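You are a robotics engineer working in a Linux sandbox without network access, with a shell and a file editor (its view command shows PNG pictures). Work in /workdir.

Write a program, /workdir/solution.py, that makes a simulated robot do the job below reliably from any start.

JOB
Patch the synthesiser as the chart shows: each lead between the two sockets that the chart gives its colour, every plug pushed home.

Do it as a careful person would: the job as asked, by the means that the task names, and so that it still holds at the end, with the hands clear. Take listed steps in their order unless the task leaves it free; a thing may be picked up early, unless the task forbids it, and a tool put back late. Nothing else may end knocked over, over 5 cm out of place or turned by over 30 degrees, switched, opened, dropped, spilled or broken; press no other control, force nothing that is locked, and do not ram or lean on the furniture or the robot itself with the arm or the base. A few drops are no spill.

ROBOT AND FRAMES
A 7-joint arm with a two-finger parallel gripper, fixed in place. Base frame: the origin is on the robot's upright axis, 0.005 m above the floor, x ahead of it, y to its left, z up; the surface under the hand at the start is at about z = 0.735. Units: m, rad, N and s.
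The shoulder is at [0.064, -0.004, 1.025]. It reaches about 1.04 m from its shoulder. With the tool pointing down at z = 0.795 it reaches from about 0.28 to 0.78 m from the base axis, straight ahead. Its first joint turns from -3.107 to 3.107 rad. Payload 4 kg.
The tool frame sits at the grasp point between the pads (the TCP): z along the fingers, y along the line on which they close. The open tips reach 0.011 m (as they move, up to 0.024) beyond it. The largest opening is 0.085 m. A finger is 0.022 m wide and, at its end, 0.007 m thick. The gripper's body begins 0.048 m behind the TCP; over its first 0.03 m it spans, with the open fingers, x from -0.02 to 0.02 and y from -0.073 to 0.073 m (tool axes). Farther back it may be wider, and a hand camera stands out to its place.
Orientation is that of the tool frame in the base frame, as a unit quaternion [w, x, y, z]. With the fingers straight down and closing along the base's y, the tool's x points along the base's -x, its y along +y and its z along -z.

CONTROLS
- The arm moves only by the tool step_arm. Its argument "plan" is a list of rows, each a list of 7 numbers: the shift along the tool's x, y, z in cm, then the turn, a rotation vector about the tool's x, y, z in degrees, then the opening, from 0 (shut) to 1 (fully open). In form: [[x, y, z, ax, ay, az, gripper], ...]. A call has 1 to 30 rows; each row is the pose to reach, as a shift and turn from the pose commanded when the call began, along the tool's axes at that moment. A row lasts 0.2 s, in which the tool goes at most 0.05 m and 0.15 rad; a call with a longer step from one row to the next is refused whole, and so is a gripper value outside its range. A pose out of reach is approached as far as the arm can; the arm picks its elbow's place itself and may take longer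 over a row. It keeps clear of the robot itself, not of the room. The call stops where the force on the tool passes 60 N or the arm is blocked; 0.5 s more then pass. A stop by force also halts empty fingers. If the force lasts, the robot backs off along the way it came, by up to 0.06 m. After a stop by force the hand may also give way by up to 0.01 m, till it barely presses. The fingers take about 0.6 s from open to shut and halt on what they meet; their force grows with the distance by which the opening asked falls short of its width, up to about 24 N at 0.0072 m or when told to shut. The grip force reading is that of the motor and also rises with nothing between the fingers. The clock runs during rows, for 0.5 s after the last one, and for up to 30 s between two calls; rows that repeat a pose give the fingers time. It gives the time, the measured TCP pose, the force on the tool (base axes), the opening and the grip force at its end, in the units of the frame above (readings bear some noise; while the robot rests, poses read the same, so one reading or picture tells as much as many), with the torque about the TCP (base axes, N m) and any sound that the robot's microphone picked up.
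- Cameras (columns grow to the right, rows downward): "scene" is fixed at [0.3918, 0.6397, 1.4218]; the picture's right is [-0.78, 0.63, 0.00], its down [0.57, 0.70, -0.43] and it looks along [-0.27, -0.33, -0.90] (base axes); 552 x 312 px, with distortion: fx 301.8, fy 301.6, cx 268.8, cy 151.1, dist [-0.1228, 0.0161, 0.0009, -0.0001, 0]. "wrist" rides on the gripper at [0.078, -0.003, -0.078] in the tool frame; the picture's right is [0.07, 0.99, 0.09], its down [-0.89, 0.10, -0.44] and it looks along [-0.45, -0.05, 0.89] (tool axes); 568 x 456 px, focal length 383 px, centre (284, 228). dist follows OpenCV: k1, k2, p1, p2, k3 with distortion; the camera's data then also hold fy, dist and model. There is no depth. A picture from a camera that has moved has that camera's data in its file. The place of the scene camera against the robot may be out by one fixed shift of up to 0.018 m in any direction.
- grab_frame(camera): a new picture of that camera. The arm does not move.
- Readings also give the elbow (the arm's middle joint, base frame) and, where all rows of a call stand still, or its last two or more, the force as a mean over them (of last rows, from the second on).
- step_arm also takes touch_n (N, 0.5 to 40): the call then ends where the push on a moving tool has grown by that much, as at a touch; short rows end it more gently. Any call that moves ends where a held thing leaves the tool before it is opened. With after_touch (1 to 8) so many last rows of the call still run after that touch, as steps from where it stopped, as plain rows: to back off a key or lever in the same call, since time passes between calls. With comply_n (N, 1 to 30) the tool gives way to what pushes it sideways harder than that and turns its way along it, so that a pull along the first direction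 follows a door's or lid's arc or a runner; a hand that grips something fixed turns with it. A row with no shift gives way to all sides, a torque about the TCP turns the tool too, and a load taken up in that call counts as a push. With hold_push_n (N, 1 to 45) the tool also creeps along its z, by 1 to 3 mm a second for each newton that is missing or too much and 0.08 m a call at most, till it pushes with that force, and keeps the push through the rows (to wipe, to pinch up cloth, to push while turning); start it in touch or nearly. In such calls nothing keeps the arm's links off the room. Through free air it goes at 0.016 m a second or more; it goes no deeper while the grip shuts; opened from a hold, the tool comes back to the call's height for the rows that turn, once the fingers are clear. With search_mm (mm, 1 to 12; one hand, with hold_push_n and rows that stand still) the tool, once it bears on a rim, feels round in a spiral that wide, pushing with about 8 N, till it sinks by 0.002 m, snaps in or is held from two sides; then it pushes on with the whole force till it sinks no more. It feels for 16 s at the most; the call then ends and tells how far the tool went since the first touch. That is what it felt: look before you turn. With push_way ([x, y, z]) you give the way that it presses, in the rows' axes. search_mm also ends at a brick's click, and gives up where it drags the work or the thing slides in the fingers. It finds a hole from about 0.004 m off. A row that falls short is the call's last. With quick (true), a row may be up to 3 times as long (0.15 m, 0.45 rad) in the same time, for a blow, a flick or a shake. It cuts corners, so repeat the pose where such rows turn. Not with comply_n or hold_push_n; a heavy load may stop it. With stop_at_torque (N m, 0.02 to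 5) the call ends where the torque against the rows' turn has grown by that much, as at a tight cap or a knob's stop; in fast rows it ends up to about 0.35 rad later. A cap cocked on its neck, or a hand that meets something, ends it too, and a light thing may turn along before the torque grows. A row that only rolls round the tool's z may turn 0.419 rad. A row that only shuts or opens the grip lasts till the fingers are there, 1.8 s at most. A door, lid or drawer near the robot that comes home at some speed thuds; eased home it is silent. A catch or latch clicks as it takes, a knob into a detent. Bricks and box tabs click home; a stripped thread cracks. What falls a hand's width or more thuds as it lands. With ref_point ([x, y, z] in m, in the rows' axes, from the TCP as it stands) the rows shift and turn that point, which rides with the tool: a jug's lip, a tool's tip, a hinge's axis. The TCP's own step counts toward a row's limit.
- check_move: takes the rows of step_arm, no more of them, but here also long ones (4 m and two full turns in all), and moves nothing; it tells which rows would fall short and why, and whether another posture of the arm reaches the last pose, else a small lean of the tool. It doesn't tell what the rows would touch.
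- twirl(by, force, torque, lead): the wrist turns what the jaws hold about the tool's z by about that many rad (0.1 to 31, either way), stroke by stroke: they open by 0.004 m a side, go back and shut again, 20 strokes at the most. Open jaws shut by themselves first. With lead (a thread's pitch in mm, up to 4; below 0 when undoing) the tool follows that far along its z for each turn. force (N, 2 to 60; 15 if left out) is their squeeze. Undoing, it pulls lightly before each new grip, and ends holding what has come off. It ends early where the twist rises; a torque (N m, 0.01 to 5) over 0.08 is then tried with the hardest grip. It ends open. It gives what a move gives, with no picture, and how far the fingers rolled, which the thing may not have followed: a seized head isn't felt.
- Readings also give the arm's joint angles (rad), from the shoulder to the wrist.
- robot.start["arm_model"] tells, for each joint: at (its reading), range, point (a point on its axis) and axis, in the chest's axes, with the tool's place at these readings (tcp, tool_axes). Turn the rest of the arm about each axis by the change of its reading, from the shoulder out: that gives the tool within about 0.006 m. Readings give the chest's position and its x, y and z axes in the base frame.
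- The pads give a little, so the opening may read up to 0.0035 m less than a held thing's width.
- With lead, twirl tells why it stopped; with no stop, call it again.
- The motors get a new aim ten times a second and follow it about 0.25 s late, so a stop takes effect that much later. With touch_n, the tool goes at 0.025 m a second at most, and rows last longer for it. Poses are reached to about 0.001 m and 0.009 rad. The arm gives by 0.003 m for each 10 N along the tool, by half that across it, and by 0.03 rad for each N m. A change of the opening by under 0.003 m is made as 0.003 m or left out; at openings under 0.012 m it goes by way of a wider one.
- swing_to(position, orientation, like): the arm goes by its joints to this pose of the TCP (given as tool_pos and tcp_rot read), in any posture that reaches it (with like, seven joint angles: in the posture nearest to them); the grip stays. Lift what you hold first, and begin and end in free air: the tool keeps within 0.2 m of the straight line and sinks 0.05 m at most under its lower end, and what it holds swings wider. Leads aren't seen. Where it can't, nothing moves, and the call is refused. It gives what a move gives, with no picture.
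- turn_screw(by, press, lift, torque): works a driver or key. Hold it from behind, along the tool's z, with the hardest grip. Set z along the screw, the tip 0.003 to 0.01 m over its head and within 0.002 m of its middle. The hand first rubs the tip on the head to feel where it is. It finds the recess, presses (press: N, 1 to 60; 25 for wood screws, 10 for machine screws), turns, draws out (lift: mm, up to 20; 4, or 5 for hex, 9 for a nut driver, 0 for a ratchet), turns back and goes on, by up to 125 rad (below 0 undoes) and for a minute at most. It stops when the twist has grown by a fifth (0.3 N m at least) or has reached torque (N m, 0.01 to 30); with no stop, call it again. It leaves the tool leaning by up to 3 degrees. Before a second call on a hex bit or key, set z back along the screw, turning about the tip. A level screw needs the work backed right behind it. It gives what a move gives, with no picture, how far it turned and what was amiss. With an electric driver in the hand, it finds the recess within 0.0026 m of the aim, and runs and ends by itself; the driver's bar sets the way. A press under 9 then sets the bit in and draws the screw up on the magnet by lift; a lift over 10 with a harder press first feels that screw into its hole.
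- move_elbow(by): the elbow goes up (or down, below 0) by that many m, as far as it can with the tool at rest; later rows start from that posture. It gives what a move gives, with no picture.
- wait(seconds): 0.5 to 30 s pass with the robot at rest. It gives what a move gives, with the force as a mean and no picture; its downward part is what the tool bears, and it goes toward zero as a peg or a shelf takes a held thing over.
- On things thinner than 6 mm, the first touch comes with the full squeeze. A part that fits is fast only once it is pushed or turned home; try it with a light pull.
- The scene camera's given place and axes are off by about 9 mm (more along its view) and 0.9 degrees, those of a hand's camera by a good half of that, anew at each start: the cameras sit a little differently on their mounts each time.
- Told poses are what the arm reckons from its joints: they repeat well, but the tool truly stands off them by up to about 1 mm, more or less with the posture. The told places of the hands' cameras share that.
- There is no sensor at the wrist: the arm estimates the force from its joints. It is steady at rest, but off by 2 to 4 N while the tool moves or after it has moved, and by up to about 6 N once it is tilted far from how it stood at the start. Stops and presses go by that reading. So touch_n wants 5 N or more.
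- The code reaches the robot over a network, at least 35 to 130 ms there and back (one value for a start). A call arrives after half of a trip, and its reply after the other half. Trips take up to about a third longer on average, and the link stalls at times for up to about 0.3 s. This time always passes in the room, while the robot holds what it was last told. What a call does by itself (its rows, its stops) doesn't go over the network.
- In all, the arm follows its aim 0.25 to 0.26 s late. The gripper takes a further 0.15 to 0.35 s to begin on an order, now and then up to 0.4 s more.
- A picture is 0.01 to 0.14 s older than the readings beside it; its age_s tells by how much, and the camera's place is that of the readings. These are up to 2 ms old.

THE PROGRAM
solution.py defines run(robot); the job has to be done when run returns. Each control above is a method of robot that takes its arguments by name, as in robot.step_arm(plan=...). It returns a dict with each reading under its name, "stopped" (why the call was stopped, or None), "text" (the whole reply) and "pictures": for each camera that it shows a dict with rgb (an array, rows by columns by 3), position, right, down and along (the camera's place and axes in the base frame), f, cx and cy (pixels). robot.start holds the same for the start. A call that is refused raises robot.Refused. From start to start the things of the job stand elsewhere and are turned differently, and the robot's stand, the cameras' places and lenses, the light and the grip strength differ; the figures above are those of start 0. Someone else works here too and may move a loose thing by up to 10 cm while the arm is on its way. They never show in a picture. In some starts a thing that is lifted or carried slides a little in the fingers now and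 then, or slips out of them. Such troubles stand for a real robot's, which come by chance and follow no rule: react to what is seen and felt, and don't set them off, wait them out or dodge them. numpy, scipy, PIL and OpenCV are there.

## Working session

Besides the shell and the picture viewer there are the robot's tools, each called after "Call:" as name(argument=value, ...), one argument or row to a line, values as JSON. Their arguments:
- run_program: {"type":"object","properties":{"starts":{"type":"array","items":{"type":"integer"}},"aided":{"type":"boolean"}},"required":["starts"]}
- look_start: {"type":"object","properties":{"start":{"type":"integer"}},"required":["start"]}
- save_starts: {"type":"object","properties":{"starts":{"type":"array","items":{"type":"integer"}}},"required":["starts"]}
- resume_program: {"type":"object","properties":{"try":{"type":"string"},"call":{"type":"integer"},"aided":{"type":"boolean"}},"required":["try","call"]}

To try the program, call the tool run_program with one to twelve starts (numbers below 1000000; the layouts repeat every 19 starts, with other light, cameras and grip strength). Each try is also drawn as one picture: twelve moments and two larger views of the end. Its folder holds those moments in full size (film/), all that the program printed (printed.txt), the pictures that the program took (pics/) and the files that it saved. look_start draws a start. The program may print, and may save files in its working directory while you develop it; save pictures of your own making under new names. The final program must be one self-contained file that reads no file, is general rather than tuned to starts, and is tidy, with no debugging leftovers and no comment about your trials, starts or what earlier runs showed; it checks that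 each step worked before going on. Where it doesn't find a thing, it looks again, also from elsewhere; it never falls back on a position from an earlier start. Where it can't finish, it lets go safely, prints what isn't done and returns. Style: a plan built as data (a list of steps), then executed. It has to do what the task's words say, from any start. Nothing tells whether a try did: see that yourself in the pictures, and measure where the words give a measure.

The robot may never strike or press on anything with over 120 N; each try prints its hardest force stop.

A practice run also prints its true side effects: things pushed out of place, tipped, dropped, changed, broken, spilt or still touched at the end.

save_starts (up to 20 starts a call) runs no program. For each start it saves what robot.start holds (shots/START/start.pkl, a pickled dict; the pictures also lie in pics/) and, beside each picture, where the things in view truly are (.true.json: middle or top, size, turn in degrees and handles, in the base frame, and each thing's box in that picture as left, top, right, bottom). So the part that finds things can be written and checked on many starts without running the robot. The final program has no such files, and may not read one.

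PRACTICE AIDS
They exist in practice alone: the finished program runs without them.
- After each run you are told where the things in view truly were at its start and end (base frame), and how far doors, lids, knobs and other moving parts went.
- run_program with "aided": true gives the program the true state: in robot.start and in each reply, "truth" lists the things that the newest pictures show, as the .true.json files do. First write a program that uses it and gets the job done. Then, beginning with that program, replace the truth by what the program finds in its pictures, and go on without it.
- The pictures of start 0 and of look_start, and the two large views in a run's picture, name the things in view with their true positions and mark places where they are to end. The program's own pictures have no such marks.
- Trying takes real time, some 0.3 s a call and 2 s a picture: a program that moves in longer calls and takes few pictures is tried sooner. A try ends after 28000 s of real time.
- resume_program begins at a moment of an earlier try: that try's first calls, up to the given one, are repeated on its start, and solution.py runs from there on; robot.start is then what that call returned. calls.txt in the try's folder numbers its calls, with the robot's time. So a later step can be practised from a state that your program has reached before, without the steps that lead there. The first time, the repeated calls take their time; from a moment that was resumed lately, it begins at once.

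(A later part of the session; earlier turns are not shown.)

```bash
cd /workdir && cat src/25_room.py src/30_camera.py src/32_panel.py
```

```text
# --------------------------------------------------------------- clearance

class Plug(namedtuple("Plug", "colour shoulder axis")):
    """A plug; its axis points from the shoulder to the tip of the pin."""

    @classmethod
    def about(cls, colour, middle, axis):
        return cls(colour, middle - BODY_MIDDLE * axis, axis)

    def at(self, along):
        return self.shoulder + np.multiply.outer(along, self.axis)

    @property
    def middle(self):
        return self.at(BODY_MIDDLE)

    def distance(self, points):
        offsets = points - self.shoulder
        along = offsets @ self.axis
        aside = np.maximum((offsets ** 2).sum(-1) - along ** 2, 0)
        parts = (0, PIN_LENGTH - PIN_RADIUS, PIN_RADIUS), (-0.032, -0.003, BODY_RADIUS), (PLUG_TAIL, -0.032, 0.004)
        return np.min([np.sqrt(aside + (along - np.clip(along, a, b)) ** 2) - radius for a, b, radius in parts], axis=0)


@functools.lru_cache(maxsize=None)
def hand_balls(opening):
    """Balls (x, y, z, radius), in the tool's frame, that fill the hand and the wrist."""
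    w = 500 * opening
    short = 13 * (opening / FULL_OPENING) ** 3
    finger = [(x, w + 3.5, 20.5 - short, 3.5) for x in (-7.5, 0, 7.5)]
    finger += [(x, w + y, 23.5 - short, 0.5) for x in (-10.5, 10.5) for y in (0.5, 6.5)]
    finger += [(x, w + 5.5, z - short, 5.5) for x in (-5.5, 5.5) for z in (13, 6, -1, -8)]
    finger += [(x, w + y, z - short, 8) for x in (-7, 7) for y, z in ((5, -17), (15, -21))]
    for share in np.linspace(0, 1, 6):
        z = -(25 + short) * (1 - share) - 70 * share
        finger += [(x, (w + 24) * (1 - share) + 58 * share, z, 8) for x in (-7, 7)]
        finger += [(x, (w + 4) * (1 - share) + 13 * share, z, 8) for x in (-11, 11)]
    body = [(0, y, z, 21) for y in (-21, 0, 21) for z in (-70, -90)]
    body += [(29 * np.cos(a), 29 * np.sin(a), -112, 10) for a in np.arange(12) * 30 * DEG]
    body += [(-42, y, z, 15) for y in (-6, 6) for z in (-96, -112)]
    body += [(84, 0, -90, 24), (55, 0, -112, 14)] + [(68, y, -156, 17) for y in (-36, -12, 12, 36)]
    body += [(0, 0, z, 42) for z in range(-140, -300, -30)] + [(0, 0, -310, 56)]
    return np.array(finger + [(x, -y, z, r) for x, y, z, r in finger] + body) / 1000


def box_distance(local, low, high):
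    beyond = np.maximum(np.asarray(low) - local, local - np.asarray(high))
    return np.linalg.norm(np.maximum(beyond, 0), axis=-1) + np.minimum(beyond.max(-1), 0)


class Room:
    """What the hand has to keep clear of."""

    def __init__(self, panel):
        scale = np.mean(panel.pitch / SOCKET_PITCH)
        self.panel = panel
        self.span = scale * CASE_SPAN
        self.table = panel.z - scale * CASE_HEIGHT
        self.chart = None
        self.seated = {}
        self.loose = []
        self.cords = np.empty((0, 3))  # points of the other leads over the panel

    def case_distance(self, points):
        local = self.panel.pose.into(points)
        local[..., 0] = np.abs(local[..., 0])
        (_, front), (side, back) = self.span
        return np.minimum(box_distance(local, [-side, front, -1], [side, back + REAR_FITTINGS, 0]),
                          box_distance(local, [side - CHEEK[0], front, -1], [side, back, CHEEK[1]]))

    def chart_distance(self, points):
        if self.chart is None:
            return box_distance(self.panel.pose.into(points), [-0.35, 0.2, -1], [0.35, 0.5, 0.2])
        return self.chart.distance(points)

    def ground(self, points):
        """The height of what lies under these points."""
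        flat = self.panel.pose.into(points)[..., :2]
        return np.where(((flat > self.span[0]) & (flat < self.span[1])).all(-1), self.panel.z, self.table)

    def distance(self, points, plugs=()):
        """How far the points are from the furniture, the seated plugs and the given ones."""
        gaps = [points[..., 2] - self.table, self.case_distance(points), self.chart_distance(points) - 0.008]
        gaps += [plug.distance(points) - 0.001 for plug in (*self.seated.values(), *plugs)]
        return np.min(gaps, axis=0)

    def may_hold_plug(self, points):
        flat = self.panel.pose.into(points)[..., :2]
        return (np.abs(flat) < WORK_AREA).all(-1) & (self.distance(points) > -0.001)

    def clearance(self, poses, balls, plugs=()):
        """The least gap round the balls; those far from the fingertips keep a wider berth."""
        centres = np.array([pose.out(balls[:, :3]) for pose in poses])
        berth = np.interp(balls[:, 2], [-0.14, -0.02, 0.015], [0.008, 0.001, 0])
        return (self.distance(centres, plugs) - balls[:, 3] - berth).min()

    def cord_distance(self, points, but=None):
        """How far the points are from where the cords of the seated plugs arch through the air."""
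        gaps = np.ones(np.shape(points)[:-1])
        for colour in {plug.colour for plug in self.seated.values()} - {but}:
            ends = [plug.at(PLUG_TAIL) for plug in (*self.seated.values(), *self.loose) if plug.colour == colour]
            half = np.linalg.norm((ends[-1] - ends[0])[:2]) / 2
            height = np.sqrt(max(CORD_LENGTH ** 2 / 4 - half ** 2, 0.01))
            arch = Pose((ends[0] + ends[-1]) / 2, turn(bearing(ends[-1] - ends[0]) * UP))
            gaps = np.minimum(gaps, box_distance(arch.into(points), [-half - 0.02, -0.04, -1], [half + 0.02, 0.04, height]))
        return gaps

    def cord_clearance(self, poses, balls):
        return (self.cord_distance(np.array([pose.out(balls[:, :3]) for pose in poses])) - balls[:, 3]).min()

    def rising_cords(self):
        """Points of the cords where they rise from the seated plugs."""
        return np.reshape([plug.at(np.arange(PLUG_TAIL, -0.11, -0.01)) for plug in self.seated.values()], (-1, 3))

    def brushing(self, poses, balls):
        """The length of the rising cords that the balls touch."""
        cords = self.rising_cords()
        gaps = np.min([np.linalg.norm(pose.into(cords)[:, None] - balls[:, :3], axis=2) - balls[:, 3]
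                       for pose in poses], axis=(0, 2))
        return 0.01 * np.clip(1 - gaps / 0.015, 0, 1.5).sum()


# ------------------------------------------------------------------ camera

def colour_plane(rgb):
    """Colours as complex numbers: the angle is the hue, the size the chroma."""
    return np.asarray(rgb, np.float32) @ np.exp(2j * np.pi / 3 * np.arange(3)).astype(np.complex64)


def hue_gap(colour, name):
    """By how many degrees a colour's hue lies outside the named range."""
    low, high = HUES[name]
    return np.abs(wrap(np.angle(colour) - (low + high) / 2 * DEG)) / DEG - (high - low) / 2


def colour_name(colour):
    return min(HUES, key=lambda name: hue_gap(colour, name))


def sample(image, pixels):
    """The image's values at these pixels; zero outside it."""
    pixels = np.asarray(pixels, np.float32)
    values = cv2.remap(image, pixels.reshape(-1, pixels.shape[-2], 2), None, cv2.INTER_LINEAR)
    return values.reshape(pixels.shape[:-1] + image.shape[2:])


class View:
    """A picture of the hand camera, with the place from which it was taken."""

    def __init__(self, picture, correction):
        self.rgb = np.ascontiguousarray(picture["rgb"], dtype=np.uint8)
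        self.focal = picture["f"]
        self.centre = np.array([picture["cx"], picture["cy"]]) - 0.5
        axes = np.column_stack([picture["right"], picture["down"], picture["along"]])
        self.told = Pose(np.array(picture["position"]), Rotation.from_matrix(axes).as_matrix())
        self.pose = self.told.then(correction)
        self.clear = np.ones(self.rgb.shape[:2], np.float32)
        self.backdrops = []
        self.tints = {}

    def project(self, points, pose=None):
        local = (pose or self.pose).into(points)
        return self.focal * local[..., :2] / np.maximum(local[..., 2:], 1e-3) + self.centre

    def rays(self, pixels):
        flat = (np.asarray(pixels, float) - self.centre) / self.focal
        return np.concatenate([flat, np.ones_like(flat[..., :1])], -1) @ self.pose.R.T

    def on_plane(self, pixels, point, normal=UP):
        rays = self.rays(pixels)
        return self.pose.p + rays * ((point - self.pose.p) @ normal / (rays @ normal))[..., None]

    def pixel_size(self, points):
        return self.pose.into(points)[..., 2] / self.focal

    def sees(self, points):
        return sample(self.clear, self.project(points)) > 0.99

    def hide_fingers(self, tool, opening):
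        balls = hand_balls(round(opening, 3))
        for ball in balls[balls[:, 2] > -0.06]:
            point = tool.out(ball[:3])
            radius = 1.1 * ball[3] / self.pixel_size(point)
            cv2.circle(self.clear, np.round(self.project(point)).astype(int).tolist(), int(abs(radius)), 0, -1)

    def add_backdrop(self, points):
        """Note the colour at these points as one that no lead has."""
        colours = sample(self.rgb, self.project(points))[self.sees(points)]
        if len(colours) > len(points) / 6:
            self.backdrops.append(colour_plane(np.median(colours, axis=0)))

    def colours(self):
        return colour_plane(cv2.GaussianBlur(self.rgb.astype(np.float32), (0, 0), 0.7))

    def chroma(self):
        return np.abs(self.colours)

    def vivid(self):
        """How far each pixel's colour lies from every shade of the background."""
        small = cv2.resize(self.rgb, None, fx=0.25, fy=0.25, interpolation=cv2.INTER_AREA)
        backdrops = [*self.backdrops, colour_plane(cv2.resize(cv2.medianBlur(small, 31), self.rgb.shape[1::-1]))]
        if self.wood.mean() > 0.15:
            backdrops.append(colour_plane(np.median(self.rgb[self.wood > 0][::16], axis=0)))
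        shades = [back * np.clip((self.colours * np.conj(back)).real / (np.abs(back) ** 2 + 1), 0, 1.05)
                  for back in backdrops]
        return np.min([np.abs(self.colours - shade) for shade in shades], axis=0).astype(np.float32)

    def wood(self):
        """One where the picture has the colour of bare wood."""
        warm = np.abs(np.angle(self.colours) - 35 * DEG) < 27 * DEG
        return (warm & (self.chroma > np.maximum(15, 0.15 * self.rgb.max(2)))).astype(np.float32)

    def tint(self, name):
        """How strongly each pixel shows the colour of this lead."""
        if name not in self.tints:
            gate = np.clip(1 - hue_gap(self.colours, name) / 6, 0, 1)
            self.tints[name] = (self.vivid * gate).astype(np.float32)
        return self.tints[name]


# ------------------------------------------------------------------- panel

class Panel:
    """The synthesiser's top: x to the right, y to the back, origin in the middle socket."""

    def __init__(self, centre, yaw, pitch):
        self.pose = Pose(np.asarray(centre), turn(yaw * UP))
        self.pitch = np.asarray(pitch)
        self.right, self.back = self.pose.R[:, 0], self.pose.R[:, 1]
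        self.z = self.pose.p[2]

    def socket(self, cells):
        return self.pose.p + (np.asarray(cells) * self.pitch) @ self.pose.R[:, :2].T


def find_rings(view, height):
    """The pixels of bright discs that have the size of a socket's ring."""
    zoom = 2
    grey = cv2.cvtColor(view.rgb, cv2.COLOR_RGB2GRAY)
    grey = cv2.GaussianBlur(cv2.resize(grey, None, fx=zoom, fy=zoom, interpolation=cv2.INTER_CUBIC), (0, 0), 1)
    hits = []
    for threshold in range(24, 200, 8):
        outlines, _ = cv2.findContours((grey > threshold).astype(np.uint8), cv2.RETR_LIST, cv2.CHAIN_APPROX_NONE)
        for outline in outlines:
            area = -cv2.contourArea(outline, True)
            if not 40 < len(outline) < 700 or area < 100:
                continue
            centre, axes, _ = cv2.fitEllipse(outline)
            if abs(np.pi * axes[0] * axes[1] / 4 / area - 1) > 0.02:
                continue
            rim = view.on_plane((outline[:, 0] + 0.5) / zoom - 0.5, height * UP)
            pixel = (np.array(centre) + 0.5) / zoom - 0.5
            middle = view.on_plane(pixel, height * UP)
            spokes = (rim - middle)[:, :2]
            fit = np.linalg.lstsq(np.column_stack([2 * spokes, np.ones(len(rim))]), (spokes ** 2).sum(1), rcond=None)[0]
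            radii = np.linalg.norm(spokes - fit[:2], axis=1) / RING_RADIUS
            if abs(radii.mean() - 1) < 0.2 and radii.std() < 0.06:
                hits.append(view.project(middle + [fit[0], fit[1], 0]))
    hits, rings = np.reshape(hits, (-1, 2)), []
    while len(hits):
        same = np.linalg.norm(hits - hits[0], axis=1) < 3
        if same.sum() > 1:
            rings.append(np.median(hits[same], axis=0))
        hits = hits[~same]
    return np.reshape(rings, (-1, 2))


def pair_up(expected, seen, within):
    """Indices into both lists of the points that lie close together."""
    if not len(seen):
        return np.zeros(0, int), np.zeros(0, int)
    gaps = np.linalg.norm(expected[:, None] - seen[None], axis=2)
    close = np.flatnonzero(gaps.min(1) < within)
    return close, gaps.argmin(1)[close]


def fit_grid(points, aspect, pitches, across, slack):
    """Lay the 5 x 3 grid over plane points; returns indices of cells and of their points.

    Its rows run within the angle `slack` of the direction `across`.  Nothing is
    returned unless the points reach all four sides of the grid.
    """
    cells = np.array(CELLS)
    best = (np.zeros(0, int), np.zeros(0, int))
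        step = (b - a) / 2
        pitch = np.linalg.norm(step)
        if not pitches[0] < pitch < pitches[1] or step @ across < pitch * np.cos(slack):
            continue
        grid = cells @ np.array([step, [-aspect * step[1], aspect * step[0]]])
        for anchor in grid[cells[:, 0] <= 0]:
            pairs = pair_up(a + grid - anchor, points, 0.15 * pitch)
            if len(pairs[0]) > len(best[0]):
                best = pairs
    whole = len(best[0]) >= 10 and np.ptp(cells[best[0]], axis=0).tolist() == [4, 2]
    return best if whole else None


def guess_panel(points, shoulder):
    """The panel whose sockets lie at these points, or None."""
    if len(points) < 10:
        return None
    across = np.cross(level(points.mean(0) - shoulder), UP)
    pairs = fit_grid(points[:, :2], SOCKET_PITCH[1] / SOCKET_PITCH[0],
                     SOCKET_PITCH[0] * np.array([0.85, 1.15]), across[:2], 90 * DEG)
    if pairs is None:
        return None
    cells = np.array(CELLS)[pairs[0]]
    right, back, centre = np.linalg.lstsq(np.column_stack([cells, np.ones(len(cells))]),
                                          points[pairs[1]], rcond=None)[0]
    return Panel(centre, bearing(right), np.linalg.norm([right, back], axis=1))


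def calibrate(views, panel):
    """Fit the panel and the error of the camera's mount to the rings in all views."""
    rings = [find_rings(view, panel.z) for view in views]
    start = np.concatenate([panel.pose.p, [bearing(panel.right)], panel.pitch, np.zeros(6)])

    def unpack(x):
        return Panel(x[:3], x[3], x[4:6]), Pose(x[6:9], turn(x[9:]))

    def expected(x):
        panel, correction = unpack(x)
        return [view.project(panel.socket(CELLS), view.told.then(correction)) for view in views]

    def misses(x):
        gaps = [(pixels[i] - seen[j]).ravel() for pixels, seen, (i, j) in zip(expected(x), rings, pairs)]
        return np.concatenate(gaps + [(x[4:6] / SOCKET_PITCH - 1) / 0.005, x[6:9] / 0.005, x[9:] / 0.01])

    pairs = []
    for pixels, seen in zip(expected(start), rings):
        shifts = [np.zeros(2)] + [s - p for s in seen for p in pixels if np.linalg.norm(s - p) < 35]
        pairs.append(max((pair_up(pixels + shift, seen, 12) for shift in sorted(shifts, key=np.linalg.norm)),
                         key=lambda pair: len(pair[0])))
    if sum(len(i) >= 6 for i, _ in pairs) < 4:
        raise Trouble("too few sockets were seen")
    fit = least_squares(misses, start, loss="soft_l1", f_scale=2, x_scale="jac")
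    if np.percentile(np.abs(fit.fun), 90) > 2.5:
        raise Trouble("the views of the sockets disagree")
    return unpack(fit.x)
```

```bash
cd /workdir && cat src/34_chart.py src/36_plugs.py src/38_ground.py
```

```text
# ------------------------------------------------------------------- chart

class Chart:
    """The leaning board: x to the right, y up its face, origin in the middle of its drawing."""

    def __init__(self, centre, yaw, lean=CHART_LEAN, pitch=SOCKET_PITCH):
        self.pose = Pose(np.asarray(centre), turn(yaw * UP) @ turn([np.pi / 2 - lean, 0, 0]))
        self.pitch = np.asarray(pitch)

    def mark(self, cells):
        return self.pose.p + (np.asarray(cells) * self.pitch) @ self.pose.R[:, :2].T

    def distance(self, points):
        size = self.pitch[0]
        return box_distance(self.pose.into(points), [-3.7 * size, -1, -0.2], [3.7 * size, 2 * size, 0])


def chart_marks(view, board, reach=0.33):
    """The round marks on paper near a guessed board: their pixels and their colours (or None)."""
    steps = np.arange(-reach, reach, 0.001)
    pixels = view.project(board.out(np.stack([*np.meshgrid(steps, steps), np.zeros((len(steps),) * 2)], -1)))
    flat = cv2.GaussianBlur(sample(view.rgb, pixels).astype(np.float32), (0, 0), 0.8)
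    paper = cv2.blur(cv2.dilate(cv2.blur(flat, (7, 7)), np.ones((25, 25))), (15, 15)) + 1
    disc = cv2.getStructuringElement(cv2.MORPH_ELLIPSE, (7, 7))
    white = cv2.GaussianBlur(cv2.morphologyEx((flat / paper).min(2), cv2.MORPH_CLOSE, disc), (0, 0), 1.5)
    around = [np.roll(white, np.round(13 * heading(angle)[:2]).astype(int), (0, 1)) for angle in np.arange(12) * 30 * DEG]
    spot = np.maximum(np.sort(around, axis=0)[2] - white, 0) * (paper.min(2) > 0.6 * paper.max(2))
    spot = cv2.GaussianBlur(spot * (paper.max(2) > 50) * sample(view.clear, pixels), (0, 0), 2.5)
    rows, columns = np.nonzero((spot == cv2.dilate(spot, np.ones((19, 19)))) & (spot > 0.08))
    best = np.argsort(-spot[rows, columns])[:60]
    rows, columns = rows[best], columns[best]
    colours = colour_plane(cv2.blur(flat / paper, (5, 5))[rows, columns])
    return pixels[rows, columns], [colour_name(colour) if abs(colour) > 0.25 else None for colour in colours]


def read_chart(view, panel):
    """What one view shows of the chart: {cell: (pixel, colour or None)}, or None."""
    centre, yaw = panel.pose.out(CHART_PLACE), bearing(panel.right)
    pixels, colours = chart_marks(view, Chart(centre, yaw).pose)
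    cells, best = np.array(CELLS, float), {}
    for swivel in np.array([0, -10, 10, -20, 20, -30, 30]) * DEG:
        board = Chart(centre, yaw + swivel).pose
        points = board.into(view.on_plane(pixels, centre, board.R[:, 2]))[:, :2]
        pairs = fit_grid(points, SOCKET_PITCH[1] / SOCKET_PITCH[0], (0.04, 0.085), np.array([1, 0]), 8 * DEG)
        if pairs is None:
            continue
        mapping, _ = cv2.findHomography(cells[pairs[0]], points[pairs[1]], cv2.RANSAC, 0.003)
        if mapping is None:
            continue
        pairs = pair_up(cv2.perspectiveTransform(cells[None], mapping)[0], points, 0.005)
        found = {CELLS[i]: (pixels[j], colours[j]) for i, j in zip(*pairs)}
        names = [name for _, name in found.values() if name]
        paired = all(names.count(name) == 2 for name in names)
        if paired and (len(found) == len(CELLS) or len(names) == 2 * len(HUES)) and len(found) > len(best):
            best = found
    return best or None


def locate_chart(readings, panel):
    """The chart's place, from pairs of a view and what it showed."""
    def misses(x):
        chart = Chart(x[:3], x[3], x[4], x[5:])
        return np.concatenate([view.project(chart.mark(cell)) - pixel
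                               for view, found in readings for cell, (pixel, _) in found.items()])

    start = [*panel.pose.out(CHART_PLACE), bearing(panel.right), CHART_LEAN, *SOCKET_PITCH]
    x = least_squares(misses, start, loss="soft_l1", x_scale="jac").x
    return Chart(x[:3], x[3], x[4], x[5:])


# ------------------------------------------------------------------- plugs

@functools.lru_cache(maxsize=None)
def plug_pattern(step, part):
    """Points (along, across, bulge) round a plug's body or pin, and how far each lies inside it."""
    if part == "body":
        span, width, end = (-0.054, 0.011), 0.012, -0.0015
        outline = [-0.052, PLUG_TAIL, -0.038, -0.032], [0.0022, 0.003, 0.0045, BODY_RADIUS]
    else:
        span, width, end = (0.005, 0.04), 0.009, PIN_LENGTH
        outline = [0], [PIN_RADIUS]
    along, across = (grid.ravel() for grid in np.meshgrid(np.arange(*span, 1.5 * step),
                                                          np.arange(-width, width + 1e-6, step)))
    radius = np.interp(along, *outline)
    bulge = np.sqrt(np.maximum(radius ** 2 - across ** 2, 0)) * np.interp(along, [-0.032, 0], [-0.5, 1])
    inside = np.minimum(radius - np.abs(across), end - along)
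    return np.column_stack([along, across, bulge]), np.clip(0.5 + inside / (1.5 * step), 0, 1)


def plug_match(view, colour, middles, axes, step):
    """How well each of these guesses at a plug fits the view: about one for a good fit."""
    sight = unit(middles - view.pose.p)
    side = unit(np.cross(sight, axes))
    ends = np.cross(side, sight) * np.abs((sight * axes).sum(1, keepdims=True))
    spans = np.stack([axes, side, ends], 1)

    def fit(part, image, noise):
        points, pattern = plug_pattern(step, part)
        pixels = view.project((middles - BODY_MIDDLE * axes)[:, None] + points @ spans)
        values, weight = sample(image, pixels), sample(view.clear, pixels) + 1e-6

        def mean(of):
            return (of * weight).sum(1, keepdims=True) / weight.sum(1, keepdims=True)

        chroma = mean(sample(view.chroma, pixels) * pattern ** 4) / mean(pattern ** 4)
        if part == "body":
            values = np.minimum(values, 1.1 * mean(values * pattern) / mean(pattern))
        values, pattern = values - mean(values), pattern - mean(pattern)
        likeness = mean(values * pattern) / np.sqrt((mean(values ** 2) + noise ** 2) * mean(pattern ** 2) + 1e-6)
        return likeness[:, 0] * np.clip(2 * weight.mean(1) - 0.6, 0, 1), chroma[:, 0]

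    body, body_chroma = fit("body", view.tint(colour), 5)
    pin, pin_chroma = fit("pin", view.chroma, 8)
    bare = np.clip(1.5 - 1.1 * pin_chroma / (body_chroma + 1), 0, 1)
    return body * bare + 0.25 * np.minimum(pin, 0) ** 2


def plugs_match(views, colour, middles, axes, step):
    return np.mean([plug_match(view, colour, middles, axes, step) for view in views], axis=0)


def refine_plug(views, plug):
    """The plug's place that fits the views best, and how well it does."""
    random = np.random.default_rng(0)
    sight = unit(plug.middle - views[0].pose.p)
    centre = np.append(plug.middle, plug.axis)
    spread = np.kron(np.diag([0.002, 0.1]) ** 2, np.eye(3) + 8 * np.outer(sight, sight))
    spread[:3, :3] += 0.005 ** 2 * np.outer(plug.axis, plug.axis)
    for step in (0.003,) * 4 + (0.0015,) * 4:
        guesses = random.multivariate_normal(centre, spread, 100)
        guesses[:, 3:] = unit(guesses[:, 3:])
        scores = plugs_match(views, plug.colour, guesses[:, :3], guesses[:, 3:], step)
        best = guesses[np.argsort(-scores)[:15]] - centre
        centre, spread = centre + best.mean(0), 0.15 * spread + 0.85 * best.T @ best / len(best)
    return Plug.about(plug.colour, centre[:3], unit(centre[3:])), scores.max()


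def plug_blobs(view, colour, room):
    """The pixels of spots of this colour that are as thick as a plug's body."""
    size = (view.pose.p[2] - room.panel.z + 0.02) / abs(view.pose.R[2, 2]) / view.focal

    def opened(image, width):
        disc = cv2.getStructuringElement(cv2.MORPH_ELLIPSE, (int(width / size) | 1,) * 2)
        return cv2.morphologyEx(image, cv2.MORPH_OPEN, disc)

    thick = opened(view.tint(colour) * view.clear, 0.008)
    thick = cv2.GaussianBlur(np.sqrt(np.maximum(thick - opened(thick, 0.026), 0)), (0, 0), 0.005 / size)
    rows, columns = np.nonzero((thick == cv2.dilate(thick, np.ones((9, 9)))) & (thick > 2.2))
    return np.column_stack([columns, rows])[np.argsort(-thick[rows, columns])]


def colour_of(plug, views):
    """The name of the colour that the plug's body has in the views."""
    body = plug.at(np.linspace(-0.028, -0.006, 9))
    colours = np.concatenate([sample(view.rgb, view.project(body)) for view in views])
    return colour_name(colour_plane(colours).sum())


def find_plugs(views, colour, room, least=GOOD_MATCH):
    """The loose plugs of this colour that the views show, the surest first."""
    heights = room.table + np.arange(BODY_RADIUS, 0.13, 0.006)
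    axes = np.array([heading(yaw) * np.cos(dip) - UP * np.sin(dip)
                     for dip in np.array([0, 35, 60, 82]) * DEG for yaw in np.arange(0, 360, 20) * DEG])
    found, tried = [], 0
    for pixel in plug_blobs(views[0], colour, room):
        middles = views[0].on_plane(pixel, heights[:, None] * UP)
        support = np.min([sample(view.tint(colour), view.project(middles)) for view in views], axis=0)
        support *= room.may_hold_plug(middles)
        middles = middles[support > max(8, 0.4 * support.max())]
        if not len(middles):
            continue
        middles, ways = np.repeat(middles, len(axes), 0), np.tile(axes, (len(middles), 1))
        scores = plugs_match(views, colour, middles, ways, 0.003)
        for end in (1, -1):
            best = np.argmax(np.where(end * (ways @ level(ways[scores.argmax()])) > 0, scores, -1))
            if scores[best] > max(0.4, scores.max() - 0.2):
                found.append(refine_plug(views, Plug.about(colour, middles[best], ways[best])))
        tried += 1
        if tried == 8:
            break
    plugs = []
    for plug, score in sorted(found, key=lambda pair: -pair[1]):
        apart = all(other.distance(plug.middle) > 0.003 for other in plugs)
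        if score > least and apart and room.may_hold_plug(plug.middle) and colour_of(plug, views) == colour:
            plugs.append(plug)
    return plugs


def stands_in_socket(views, plug):
    """Whether any of the views shows this plug upright and about home."""
    middles = plug.middle + np.outer(np.arange(0, 0.01, 0.001), UP)
    axes = np.tile(plug.axis, (len(middles), 1))
    return any(plug_match(view, plug.colour, middles, axes, 0.001).max() > 0.5 for view in views)


def cords_over(panel, views, colours):
    """The points in the space over the panel at which all views show one of these leads."""
    grid = np.meshgrid(np.arange(-0.22, 0.22, 0.002), np.arange(-0.16, 0.12, 0.002), np.arange(0.003, 0.14, 0.004))
    points = panel.pose.out(np.stack(grid, -1).reshape(len(grid[0]), -1, 3))
    pixels = [view.project(points) for view in views]
    shown = [[sample(view.tint(colour), place) > CORD_TINT for view, place in zip(views, pixels)] for colour in colours]
    return points[np.all(shown, axis=1).any(0)]


def slide_between_pads(view, colour, place):
    """How far beyond its expected place a gripped plug's shoulder is seen; zero if it does not show."""
    along = np.arange(-0.03, 0.04, 0.0005)
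    facing = (view.pose.p - place.p) @ place.R[:, 2] > 0
    top = PIN_RADIUS if facing else BODY_RADIUS - 0.001
    strip = place.out([[(top, across, step) for across in np.linspace(-0.002, 0.002, 7)] for step in along])
    profile = sample(view.rgb, view.project(strip)).mean(1)
    shade = colour_plane(profile) / (profile.max(1) + 8)
    coloured = np.abs(shade) * np.clip(2 - hue_gap(shade, colour) / 15, 0, 1)
    coloured = cv2.morphologyEx(coloured.astype(np.float32), cv2.MORPH_CLOSE, np.ones((5, 1))).ravel()
    taper = np.linspace(0.3, 1, 20) / 13
    edge = np.correlate(coloured, np.concatenate([taper, [0], -taper[::-1]]), "valid")
    if edge.max() < 0.15:
        return 0.0
    first = np.argmax(edge > max(0.6 * edge.max(), 0.15))
    return along[first + edge[first:first + 20].argmax() + 20]


# ------------------------------------------------------------------ ground

class Ground:
    """A map of the table and the panel, and of the leads that lie on them."""

    CELL = 0.003

    def __init__(self, room):
        self.room = room
        grid = np.meshgrid(*(np.arange(-reach, reach, self.CELL) for reach in WORK_AREA))
        self.points = room.panel.pose.out(np.stack([*grid, np.zeros_like(grid[0])], -1))
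        self.on_case = room.ground(self.points) > room.table
        self.points[..., 2] = room.ground(self.points) + 0.003
        self.top = (np.abs(grid[0]) < room.span[1, 0] - CHEEK[0]) & (cv2.erode(np.uint8(self.on_case), None) > 0)
        self.wood = np.zeros_like(self.top)
        self.leads = {}

    def update(self, views):
        """Enter what these views show; whatever hangs high in the air is not in the same cell in all."""
        def mapped(images):
            return np.array([sample(image, place) for image, place in zip(images, pixels)])

        pixels = [view.project(self.points) for view in views]
        seen = mapped(view.clear for view in views) > 0.99
        for view, place, visible in zip(views, pixels, seen):
            warm = visible & ~self.on_case & (sample(view.wood, place) > 0.5)
            if warm.sum() > 1000:
                colours = colour_plane(cv2.blur(sample(view.rgb, place), (3, 3)))
                likeness = colours / colours[warm & (np.abs(colours) >= np.median(np.abs(colours[warm])))].mean()
                self.wood |= warm & (likeness.real > 0.52) & (np.abs(np.angle(likeness)) < 16 * DEG)
        for colour in HUES:
            shown = mapped(cv2.dilate(view.tint(colour), None) for view in views) > CORD_TINT
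            self.leads[colour] = np.where(seen.sum(0) > 1, (shown | ~seen).all(0), self.leads.get(colour, False))

    def margins(self, colours=(), but=None):
        """A function that tells how far points are from edges and from these leads, but for one plug."""
        free = self.top | ~self.on_case & (cv2.morphologyEx(np.uint8(self.wood), cv2.MORPH_CLOSE, np.ones((11, 11))) > 0)
        itself = but is not None and np.minimum(but.distance(self.points), but.distance(self.points + 0.04 * but.axis)) < 0.006
        for colour in set(colours) & set(self.leads):
            free &= ~self.leads[colour] | itself & (but is not None and colour == but.colour)
        for plug in (*self.room.loose, *self.room.seated.values()):
            if plug.colour in colours and plug is not but:
                free &= plug.distance(self.points) > 0.002
        margins = self.CELL * cv2.distanceTransform(np.uint8(free), cv2.DIST_L2, 5)
        return lambda points: sample(margins, (self.room.panel.pose.into(points)[..., :2] + WORK_AREA) / self.CELL)
```

```bash
cd /workdir && cat src/40_plan.py
```

```text
# ---------------------------------------------------------------- planning

class Grip(namedtuple("Grip", "angle depth slide", defaults=[0.0])):
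    """How a plug sits between the pads.

    `angle` lies between fingers and pin, `depth` is how far the fingertips reach
    past the plug's axis, and `slide` how much farther than usual the pin sticks out.
    """

    @classmethod
    def on(cls, plug, tool):
        """The grip that the tool in this pose has on a plug."""
        axis, middle = plug.axis @ tool.R, tool.into(plug.middle) - FINGER_REACH * UP
        angle = np.arctan2(axis[0], axis[2])
        return cls(angle, (middle @ turn([0, angle, 0]))[0] + PAD_HALF_WIDTH * abs(np.cos(angle)))

    @property
    def firm(self):
        """Whether the pads hold enough of the body, and end above its shoulder."""
        return self.depth > 0.004 and -0.003 < self.slide < 0.0065

    @property
    def plug(self):
        """The plug in the tool's frame: z along the pin, x towards the hand."""
        axes, cosine = turn([0, self.angle, 0]), np.cos(self.angle)
        shoulder = [self.depth - PAD_HALF_WIDTH * abs(cosine), 0, 0.017 - 0.006 * cosine + self.slide]
        return Pose(FINGER_REACH * UP + axes @ shoulder, axes)

    def tool(self, shoulder, axis, hand_side=UP):
        return Pose(shoulder, frame(axis, hand_side)).then(self.plug.inverse())

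    @property
    def balls(self):
        plug = [(*self.plug.out(along * UP), radius)
                for along, radius in ((0.027, 0.003), (0.012, 0.003), (-0.006, 0.007), (-0.028, 0.007), (-0.046, 0.004))]
        return np.vstack([hand_balls(2 * BODY_RADIUS), plug])


Grasp = namedtuple("Grasp", "cost grip pose hover joints opening")
Rest = namedtuple("Rest", "plug path")
Entry = namedtuple("Entry", "cell side haul path hover")


def swivel(plug, grip, slant):
    """The tool's path from this grip to a slanted one, round a plug that lies still."""
    count = 2 + int(abs(grip.angle - slant) / (8 * DEG))
    return [Grip(*values).tool(plug.shoulder, plug.axis) for values in np.linspace(grip, Grip(slant, GRIP_DEPTH), count)]


def dangling(plug):
    """Where the tip of a lead's other plug hangs when this one is held high."""
    back = -plug.R[:, 2]
    bend = np.arccos(-back[2]) / 2
    drop = CORD_LENGTH - 2 * CORD_BEND * (1 - np.cos(bend)) - PLUG_TAIL + PIN_LENGTH
    over = unit(level(back) + 2 * level(np.cross(plug.R[:, 1], UP)))
    return plug.out(PLUG_TAIL * UP) + 2 * CORD_BEND * np.sin(bend) * over - drop * UP


class Planner:
    """Chooses viewpoints, grips and paths that the arm can reach and that hit nothing."""

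    def __init__(self, arm, mount):
        self.arm = arm
        self.kinematics = arm.kinematics
        self.mount = mount
        self.room = None
        self.setbacks = 0
        self.random = np.random.default_rng(0)

    def whim(self, shape=None):
        """A random cost that grows with each setback, so that a failed choice is not made again and again."""
        return self.random.uniform(0, 0.5 * min(self.setbacks, 4), shape)

    def clear(self, poses, balls, gap, plugs=()):
        return self.room is None or self.room.clearance(poses, balls, plugs) > gap

    def ladder(self, pose, joints):
        """This pose and those straight above it that the arm reaches, each with its posture."""
        rungs = []
        while joints is not None and len(rungs) < 8:
            rungs.append((pose, joints))
            pose = pose.shifted(0.04 * UP)
            joints = self.kinematics.solve(pose, joints)
        return rungs

    def flight(self, goal, posture, balls):
        """The empty hand's way: the pose and posture to rise to, and those to swing to from there."""
        if self.room is None:
            return self.arm.aim, self.arm.joints, goal, posture
        gap = min(0.02, 0.8 * self.room.clearance([self.arm.aim, goal], balls))
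        pairs = itertools.product(self.ladder(self.arm.aim, self.arm.joints), self.ladder(goal, posture))
        best, widest = None, -np.inf
        for (start, joints), (end, posture) in sorted(pairs, key=lambda pair: pair[0][0].p[2] + pair[1][0].p[2]):
            path = self.kinematics.sweep(joints, posture)
            berth = self.room.cord_clearance(path, balls)
            if berth > widest and self.clear(path, balls, gap - 0.003):
                best, widest = (start, joints, end, posture), berth
                if berth > 0:
                    break
        return best

    def route(self, start, joints, goal, posture, grip):
        """A free path for the held plug that ends near this posture, and the joints there; or None.

        The plug goes as straight as it can, while the hand turns as the joints would turn it.
        """
        swing = [start, *self.kinematics.sweep(joints, posture)[1:-1], goal]
        curve = np.array([pose.out(grip.plug.p) for pose in swing])
        line = np.linspace(curve[0], curve[-1], len(swing))
        bulge = (curve - line) / max(np.linalg.norm(curve - line, axis=1).max(), 0.12)
        gap = min(0.02, 0.8 * self.room.clearance([start, goal], grip.balls))
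        for bow, rise in itertools.product((0, 0.06, 0.12), (-1, 0, 0.04, 0.08, 0.14)):
            places = np.maximum(line + bow * bulge, [-np.inf, -np.inf, line[:, 2].max() + rise])
            path = subdivide([start, *(pose.shifted(shift) for pose, shift in zip(swing, places - curve)), goal], 0.03, 0.3)
            if self.clear(path, grip.balls, gap):
                trail = self.kinematics.follow(path, joints)
                if trail is not None:
                    return path, trail[-1]
        return None

    def camera_pose(self, place, target, top):
        """The tool's pose at which the camera sees the target above the fingers."""
        sight = target - place
        axes = frame(sight, np.cross(sight, top)) @ turn([-6 * DEG, 0, 0])
        return Pose(place, axes).then(self.mount.inverse())

    def viewpoints(self, shots, top):
        """Poses and postures for shots (camera place, target), with this way up if it can be."""
        out = level(shots[0][1] - self.kinematics.shoulder)
        distance, balls = np.linalg.norm(shots[0][1] - shots[0][0]), hand_balls(FULL_OPENING)
        options = itertools.product(np.arange(-180, 180, 20) * DEG, (0, -0.25, 0.25, -0.5, 0.5, -0.8), (0, -0.2, 0.15, 0.3, 0.5))
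        for roll, lean, rise in sorted(options, key=lambda o: abs(o[0]) + 2 * abs(o[1]) + 3 * abs(o[2])):
            stops = []
            for place, target in shots:
                pose = self.camera_pose(place + distance * (lean * out + rise * UP), target, turn(roll * UP) @ top)
                if not self.clear([pose], balls, 0.03) or self.room and self.room.cord_clearance([pose], balls) < 0.005:
                    break
                near = stops[-1][1] if stops else self.arm.joints
                postures = [q for q in self.kinematics.postures(pose) if self.kinematics.slack(q) > 0.1]
                if not postures or stops and abs(postures[0][6] - near[6]) > 2:
                    break
                stops.append((pose, min(postures, key=lambda q: abs(q[6] - near[6]))))
            else:
                return stops
        return None

    def grasp(self, plug, slants, margin=None):
        """The best way to take hold of this plug, or None; a grip at one of the slants saves a regrip."""
        room = self.room
        others = [other for other in room.loose if 0.01 < np.linalg.norm(other.middle - plug.middle) < 0.15]
        ground = room.ground(plug.middle)
        lying = plug.middle[2] - ground < BODY_RADIUS + 0.001
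        angles = {35: 0.3, 45: 0.1, 55: 0, 72: 0.05, 90: 0.15, 105: 0.85, 118: 1.65}
        angles = {angle * DEG: cost + 1.5 * (angle * DEG not in slants) + self.whim() for angle, cost in angles.items()}
        rolls = [8, 16] + [30, 45, 65] * (not lying) + [90, 120, 150, 180] * bool(plug.axis[2] < -0.85)
        rolls = np.array([0, *rolls, *(-roll for roll in rolls)]) * DEG
        options = [(cost + (5 if lying else 1.5) * abs(roll) + 5 * abs(skew), angle, roll, skew)
                   for angle, cost in angles.items() for roll in rolls for skew in np.array([0, -9, 9]) * DEG]
        depths = {0.008: 0, GRIP_DEPTH: 0.05, 0.005: 0.3, 0.0035: 0.8, 0.002: 1.1}
        best = None
        for cost, angle, roll, skew in sorted(options):
            if best and cost >= best.cost:
                break
            side = turn(roll * plug.axis) @ frame(plug.axis, UP - 0.01 * room.panel.back)[:, 0]
            axis = turn(skew * side) @ plug.axis
            fits = []
            for depth, slide, opening in itertools.product(depths, (0, 0.005, -0.007), (0.028, 0.021)):
                grip = Grip(angle, depth, slide)
                pose = grip.tool(plug.middle - BODY_MIDDLE * axis, axis, side)
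                extra = depths[depth] + 100 * abs(slide) + 60 * (0.028 - opening) + 1.5 * (angle in slants and not grip.firm)
                if margin and pose.out(FINGER_REACH * UP)[2] < ground + 0.014:
                    extra += self.pinching(pose, opening, margin)
                fits.append((cost + extra, grip, opening, pose))
            way = frame(np.cross(side, axis), UP)[:, 0]
            for total, grip, opening, pose in sorted(fits, key=lambda fit: fit[0]):
                if best and total >= best.cost:
                    break
                approach = [pose.shifted(rise * way) for rise in (0.05, 0.025, 0.01, 0)]
                if not self.clear(approach, hand_balls(opening), 0.0008 if angle in slants else 0.0015, others):
                    continue
                for joints in self.kinematics.postures(approach[0]):
                    trail = self.kinematics.follow(approach[-1:], joints)
                    if trail is not None:
                        strain = 8 * max(0.12 - min(map(self.kinematics.slack, (joints, *trail))), 0)
                        if best is None or total + strain < best.cost:
                            best = Grasp(total + strain, grip, pose, approach[0], joints, opening)
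                break
        return best

    def pinching(self, pose, opening, margin):
        """A cost for the risk that the fingertips close on a cord beside the plug."""
        tips = pose.out([(x, side * y, FINGER_REACH) for x in (-0.01, 0, 0.01) for side in (-1, 1)
                         for y in np.linspace(0.011, opening / 2 + 0.007, 4)])
        low = tips[:, 2] - self.room.ground(tips) < 0.0045
        return 2.0 * (low & (margin(tips) < 0.001)).any()

    def lifted(self):
        """The path that lifts a gripped plug off its ground, and the joints at its end."""
        for rise in (0.04, 0.02, 0):
            path = [self.arm.aim, self.arm.aim.shifted(rise * UP)]
            trail = self.kinematics.follow(path, self.arm.joints)
            if trail is not None:
                return path, trail[-1]
        return path, self.arm.joints

    def rest(self, plug, grip, slant, ground):
        """A free spot near this plug's place on which to lay it while the hand swivels to the slant; or None."""
        room, margin = self.room, ground.margins(HUES, plug)
        steps = np.arange(-0.3, 0.3, 0.015)
        spots = plug.shoulder + np.array([(x, y, 0) for x in steps for y in steps]) @ room.panel.pose.R.T
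        spots[:, 2] = room.ground(spots) + BODY_RADIUS
        spots = spots[margin(spots) > 0.012]
        turns = np.arange(-170, 171, 17) * DEG
        axes = np.array([heading(bearing(plug.axis) + angle) for angle in turns])
        arcs = np.array([heading(bearing(plug.axis) + angle / 2) * np.sinc(angle / 2 / np.pi) for angle in turns])
        along, need = np.transpose([(0.03, 0.005), (0.015, 0.006), (0, 0.012), (-0.015, 0.016), (-0.03, 0.014), (-0.045, 0.005)])
        outline = spots[:, None, None] + along[:, None] * axes[:, None]
        if not len(outline):
            return None
        spare = (margin(outline.reshape(len(spots), -1, 3)).reshape(outline.shape[:3]) - need).min(2)
        tails = outline[:, :, -1]
        bend = np.linalg.norm((tails - plug.at(PLUG_TAIL) - 0.1 * (arcs - level(plug.axis)))[..., :2], axis=2)
        cost = 8 * bend + 0.5 * np.abs(turns) + 60 * np.maximum(0.02 - spare, 0) + self.whim(len(turns))
        cost += 2 * np.linalg.norm(tails - room.panel.pose.p, axis=2) + 4 * (room.ground(spots) > room.table)[:, None]
        cost += 15 * np.maximum(0.05 - room.cord_distance(tails - 0.09 * axes + 0.1 * UP, but=plug.colour), 0)
        cost += 20 * np.maximum(np.linalg.norm((spots - self.kinematics.shoulder)[:, :2], axis=1) - 0.75, 0)[:, None]
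        cost += 20 * np.maximum(0.2 - room.chart_distance(spots), 0)[:, None]
        cost[spare < 0] = np.inf
        anchor = next((other for other in room.seated.values() if other.colour == plug.colour), None)
        if anchor:
            reach = np.linalg.norm(tails - 0.05 * axes - anchor.shoulder, axis=2)
            cost += np.where(reach < 0.235, 40 * np.maximum(reach - 0.18, 0), np.inf)
        else:
            cost += 60 * np.maximum(0.08 - ground.margins()(tails - 0.03 * axes), 0)
        lift, joints = self.lifted()
        barred = []
        for spot, way in zip(*np.unravel_index(np.argsort(cost, axis=None), cost.shape)):
            laid = Plug(plug.colour, spots[spot], axes[way])
            if cost[spot, way] > 15 or len(barred) > 400:
                break
            if any(way == other and np.linalg.norm(laid.shoulder - place) < span for other, place, span in barred):
                continue
            turning = swivel(laid, grip._replace(depth=min(grip.depth, GRIP_DEPTH)), slant)
            over, away = turning[0].shifted(0.025 * UP), turning[-1].shifted(0.03 * UP)
            if not self.clear([turning[0], turning[-1]], hand_balls(0.017), 0.0005):
                barred.append((way, laid.shoulder, 0.03))
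                continue
            barred.append((way, laid.shoulder, 0.05))
            if not any(self.kinematics.slack(q) > 0.11 for q in self.kinematics.postures(turning[-1])):
                continue
            for posture in self.kinematics.postures(over):
                if abs(posture[6] - joints[6]) < 3.5:
                    found = self.route(lift[-1], joints, over, posture, grip)
                    if found and self.kinematics.follow([*turning, away], found[1]) is not None:
                        return Rest(laid, lift + found[0])
        return None

    def sides(self, socket, grip, roll):
        """The sides from which the hand can work at a socket: (cost, side, hovering pose, posture)."""
        balls, options = hand_balls(0.024), []
        widest = 165 if grip.angle < 40 * DEG else 120
        for angle in np.arange(-widest, widest + 1, 15) * DEG:
            side = turn(angle * UP) @ -self.room.panel.back
            home = grip.tool(socket, -UP, side)
            over = home.shifted(HOVER * UP)
            stroke = [over, home.shifted(0.03 * UP), home, home.shifted(-0.03 * home.R[:, 2])]
            if not self.clear(stroke, balls, 0.0005):
                continue
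            for posture in self.kinematics.postures(over):
                trail = self.kinematics.follow(stroke, posture)
                if trail is not None:
                    strain = 8 * max(0.15 - min(map(self.kinematics.slack, trail)), 0) + 2.5 * max(0.45 - posture[5], 0)
                    cost = 12 * self.room.brushing(stroke, balls) + 0.4 * abs(angle) + strain + 0.5 * self.whim()
                    options.append((cost + 0.4 * abs(posture[6] - roll), side, over, posture))
        return sorted(options, key=lambda option: option[0])

    def slants(self, cell):
        """The slants of the grip that leave the hand room at this socket."""
        socket = self.room.panel.socket(cell)
        return [SLANTS[0]] + [slant for slant in SLANTS[1:] if len(self.sides(socket, Grip(slant, GRIP_DEPTH), 0)) > 1]

    def last_legs(self, socket, start, tether):
        """Last legs of a plug's way from `start`, each as (cost for hooking other cords, shifts of the hovering pose).

        The plug's own cord leads to `tether`.
        """
        room, end, options = self.room, socket + HOVER * UP, []
        cords = KDTree(np.concatenate([room.cords, room.rising_cords()]))
        ways = [reach * turn(angle * UP) @ room.panel.right for reach in (0.04, 0.08) for angle in np.arange(0, 360, 30) * DEG]
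        heights = np.arange(-PIN_LENGTH, 0.13, 0.01)
        radii, harm = np.where(heights < 0.005, PIN_RADIUS, 0.012), np.interp(heights, [0, 0.01, 0.1], [1, 0.4, 0.15])
        for way, rise in itertools.product([np.zeros(3), *ways], np.outer([0, -0.015, 0.025, 0.05], UP)):
            shifts = np.array([way + rise, rise])
            corners = np.array([np.append(start[:2], max(start[2], (end + rise)[2])), *(end + shifts), end - 0.015 * UP])
            trail = np.linspace(corners[:-1], corners[1:], 60)[..., None, :] + np.outer(heights, UP)
            nearness = np.clip(1 - (cords.query(trail, distance_upper_bound=0.03)[0] - radii) / 0.018, 0, 1)
            hooking = (harm * nearness ** 2).max(2).mean(0) @ np.linalg.norm(np.diff(corners, axis=0) * [1, 1, 0.3], axis=1)
            stretch = max(np.linalg.norm(corners[1] - tether) - max(np.linalg.norm(end - tether), 0.22), 0)
            options.append((100 * hooking + 10 * stretch + 3 * np.linalg.norm(shifts[0]) + 0.3 * self.whim(), shifts))
        return options

    def approaches(self, socket, grip, roll, start, tether):
        """Ways to bring the held plug over a socket, the best first: (the hand's side, last leg, posture)."""
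        sides = self.sides(socket, grip, roll)[:9]
        straight = [(0, np.zeros((1, 3)))]
        for legs, (_, side, over, posture) in itertools.product((self.last_legs(socket, start, tether), straight), sides):
            for _, shifts in sorted(legs, key=lambda leg: leg[0] + 15 * max(-leg[1][0] @ side, 0)):
                leg = [over.shifted(shift) for shift in shifts]
                if self.clear(subdivide(leg, 0.01), grip.balls, 0.003) and self.kinematics.solve(leg[0], posture) is not None:
                    yield side, leg, posture
                    break

    def entry(self, colour, cell, grip):
        """The way of the held plug to just above its socket, or None."""
        socket = self.room.panel.socket(cell)
        tether = next((plug.shoulder for plug in self.room.seated.values() if plug.colour == colour), socket)
        lift, joints = self.lifted()
        for side, leg, posture in self.approaches(socket, grip, joints[6], lift[-1].out(grip.plug.p), tether):
            found = self.route(lift[-1], joints, leg[0], posture, grip)
            if found and self.kinematics.follow([*leg, grip.tool(socket - 0.01 * UP, -UP, side)], found[1]) is not None:
                return Entry(cell, side, [], lift + found[0], leg[-1])
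        return None

    def wipe(self, socket, cords):
        """A stroke of the shut fingers that pushes cords off a socket, and the posture to begin in; or None."""
        panel, offsets, options = self.room.panel, (cords - socket) * [1, 1, 0], []
        bulk = unit(offsets[np.linalg.norm(offsets, axis=1) < 0.022].mean(0))
        for angle, run_up, facing in itertools.product(np.arange(0, 360, 30) * DEG, (0.012, 0.022, 0.032, 0.045), range(4)):
            way = turn(angle * UP) @ panel.right
            camera_side = turn(facing * 90 * DEG * UP) @ way
            cost = 3 * (np.linalg.norm(offsets + run_up * way, axis=1) < 0.012).any() + 10 * run_up + self.whim()
            cost += abs(way @ panel.back) - 0.7 * way @ bulk + 0.4 * abs(way @ camera_side) + 0.4 * camera_side @ panel.back
            options.append((cost, way, run_up, frame(-UP, camera_side)))
        for _, way, run_up, axes in sorted(options, key=lambda option: option[0]):
            low = [Pose(socket + step * way + (FINGER_REACH + 0.0012) * UP, axes) for step in (-run_up, 0.018)]
            stroke = [low[0].shifted(0.07 * UP), *low, low[1].shifted(0.07 * UP - 0.008 * way)]
            if self.clear([pose.shifted(0.002 * UP) for pose in subdivide(stroke)], hand_balls(0), 0.002):
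                for posture in self.kinematics.postures(stroke[0]):
                    if self.kinematics.follow(stroke, posture) is not None:
                        return stroke, posture
        return None

    def aloft(self, place, roll):
        """A pose high over the table; the farther out it is, the more the fingers point outward."""
        out = (place - self.kinematics.shoulder) * [1, 1, 0]
        tilt = np.interp(np.linalg.norm(out), [0.5, 0.8], [0.2, 0.8])
        return Pose(place, turn(tilt * np.cross(unit(out), UP)) @ frame(-UP, heading(bearing(out) + roll)))

    def haul(self, cell, grip, spot, inward):
        """The way to a socket on which the lead hangs clear until its other plug lands on the spot; or None.

        As it rises, the hand comes nearer to the robot by `inward`.
        """
        room, kinematics, socket = self.room, self.kinematics, self.room.panel.socket(cell)
        way = level(spot - socket)
        roll = np.clip(wrap(bearing(-way) - bearing(spot - 0.08 * way - kinematics.shoulder)), -2.4, 2.4)
        landing = self.aloft(spot + 0.35 * UP, roll)
        for _ in range(4):
            landing = self.aloft(landing.p + spot + 0.01 * way + 0.025 * UP - dangling(landing.then(grip.plug)), roll)
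        lift, joints = self.lifted()
        height = landing.p[2] + room.panel.z - spot[2]
        first_roll = np.clip(joints[6] + wrap(kinematics.roll(lift[-1]) - joints[6]), -2.7, 2.7)
        summit = lift[-1].p + inward * level(kinematics.shoulder - lift[-1].p)
        for detour in (0, 0.05, 0.1):
            shares = np.linspace(0, 1, 16)
            places = np.linspace(summit, landing.p, len(shares)) - np.outer(detour * np.sin(np.pi * shares), room.panel.back)
            places[:, 2] = height
            high = [self.aloft(place, first_roll + share * (roll - first_roll)) for place, share in zip(places, shares)]
            tips = np.array([dangling(pose.then(grip.plug)) for pose in high[2:]])
            path = subdivide([lift[-1], *high, landing], 0.04, 0.3)
            if min(room.cord_distance(tips).min(), room.chart_distance(tips).min()) > 0 and self.clear(path, grip.balls, 0.002):
                break
        else:
            return None
        trail = kinematics.follow(path, joints)
        if trail is None:
            return None
        held = landing.then(grip.plug)
        facing = bearing(landing.p - kinematics.shoulder) + roll
        for side, leg, _ in self.approaches(socket, grip, roll, held.p, spot):
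            end, yaw = leg[0].out(grip.plug.p), wrap(bearing(side) - facing)
            for early in (0, 0.35, 0.7) if abs(yaw) < 2.4 else ():
                upright = [grip.tool(end + rise * (held.p - end), -UP, heading(facing + share * yaw))
                           for rise, share in np.linspace((0.5, early), (0, 1), 6)]
                descent = subdivide([landing, landing.shifted(-0.055 * way - 0.07 * UP), *upright], 0.03, 0.2)
                if self.clear(descent, grip.balls, 0.002):
                    if kinematics.follow([*descent, *leg, grip.tool(socket - 0.01 * UP, -UP, side)], trail[-1]) is not None:
                        return Entry(cell, side, lift + path, descent, leg[-1])
        return None

    def layouts(self, colour, cells, ground):
        """Which socket to fill first and where to lay the lead's other plug meanwhile, the best first."""
        room, options = self.room, []
        edges, clutter = ground.margins(), ground.margins(set(HUES) - {colour})
        scatter = np.random.default_rng(0).normal(size=(60, 3)) * [0.02, 0.02, 0]
        for (first, second), angle, distance in itertools.product(itertools.permutations(cells), np.arange(0, 360, 8) * DEG, (0.27, 0.31)):
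            socket, way = room.panel.socket(first), heading(angle)
            spot = socket + distance * way
            spot[2] = room.ground(spot)
            plug = Plug(colour, spot - 0.015 * way + BODY_RADIUS * UP, way)
            edge = edges(plug.at(np.array([PLUG_TAIL, 0, PIN_LENGTH]))).min()
            if edge < 0.02 or room.chart_distance(spot) < 0.1:
                continue
            cost = 40 * max(0.07 - edge, 0) + 4 * np.clip(1 - clutter(plug.middle + scatter) / 0.035, 0, 1).mean()
            cost += 0.4 * abs(wrap(angle - bearing(room.panel.socket(second) - socket))) + 5 * abs(distance - 0.3)
            cost += 10 * max(abs(np.linalg.norm((spot - self.kinematics.shoulder)[:2]) - 0.53) - 0.15, 0)
            cost += 2 * (room.cord_distance(np.linspace(socket, spot, 12) + 0.1 * UP) < 0).mean()
            cost += 25 * max(0.13 - room.case_distance(spot), 0)
            options.append((cost + 0.5 * np.linalg.norm(spot - self.arm.aim.p), first, spot, plug))
        return sorted(options, key=lambda option: option[0])
```

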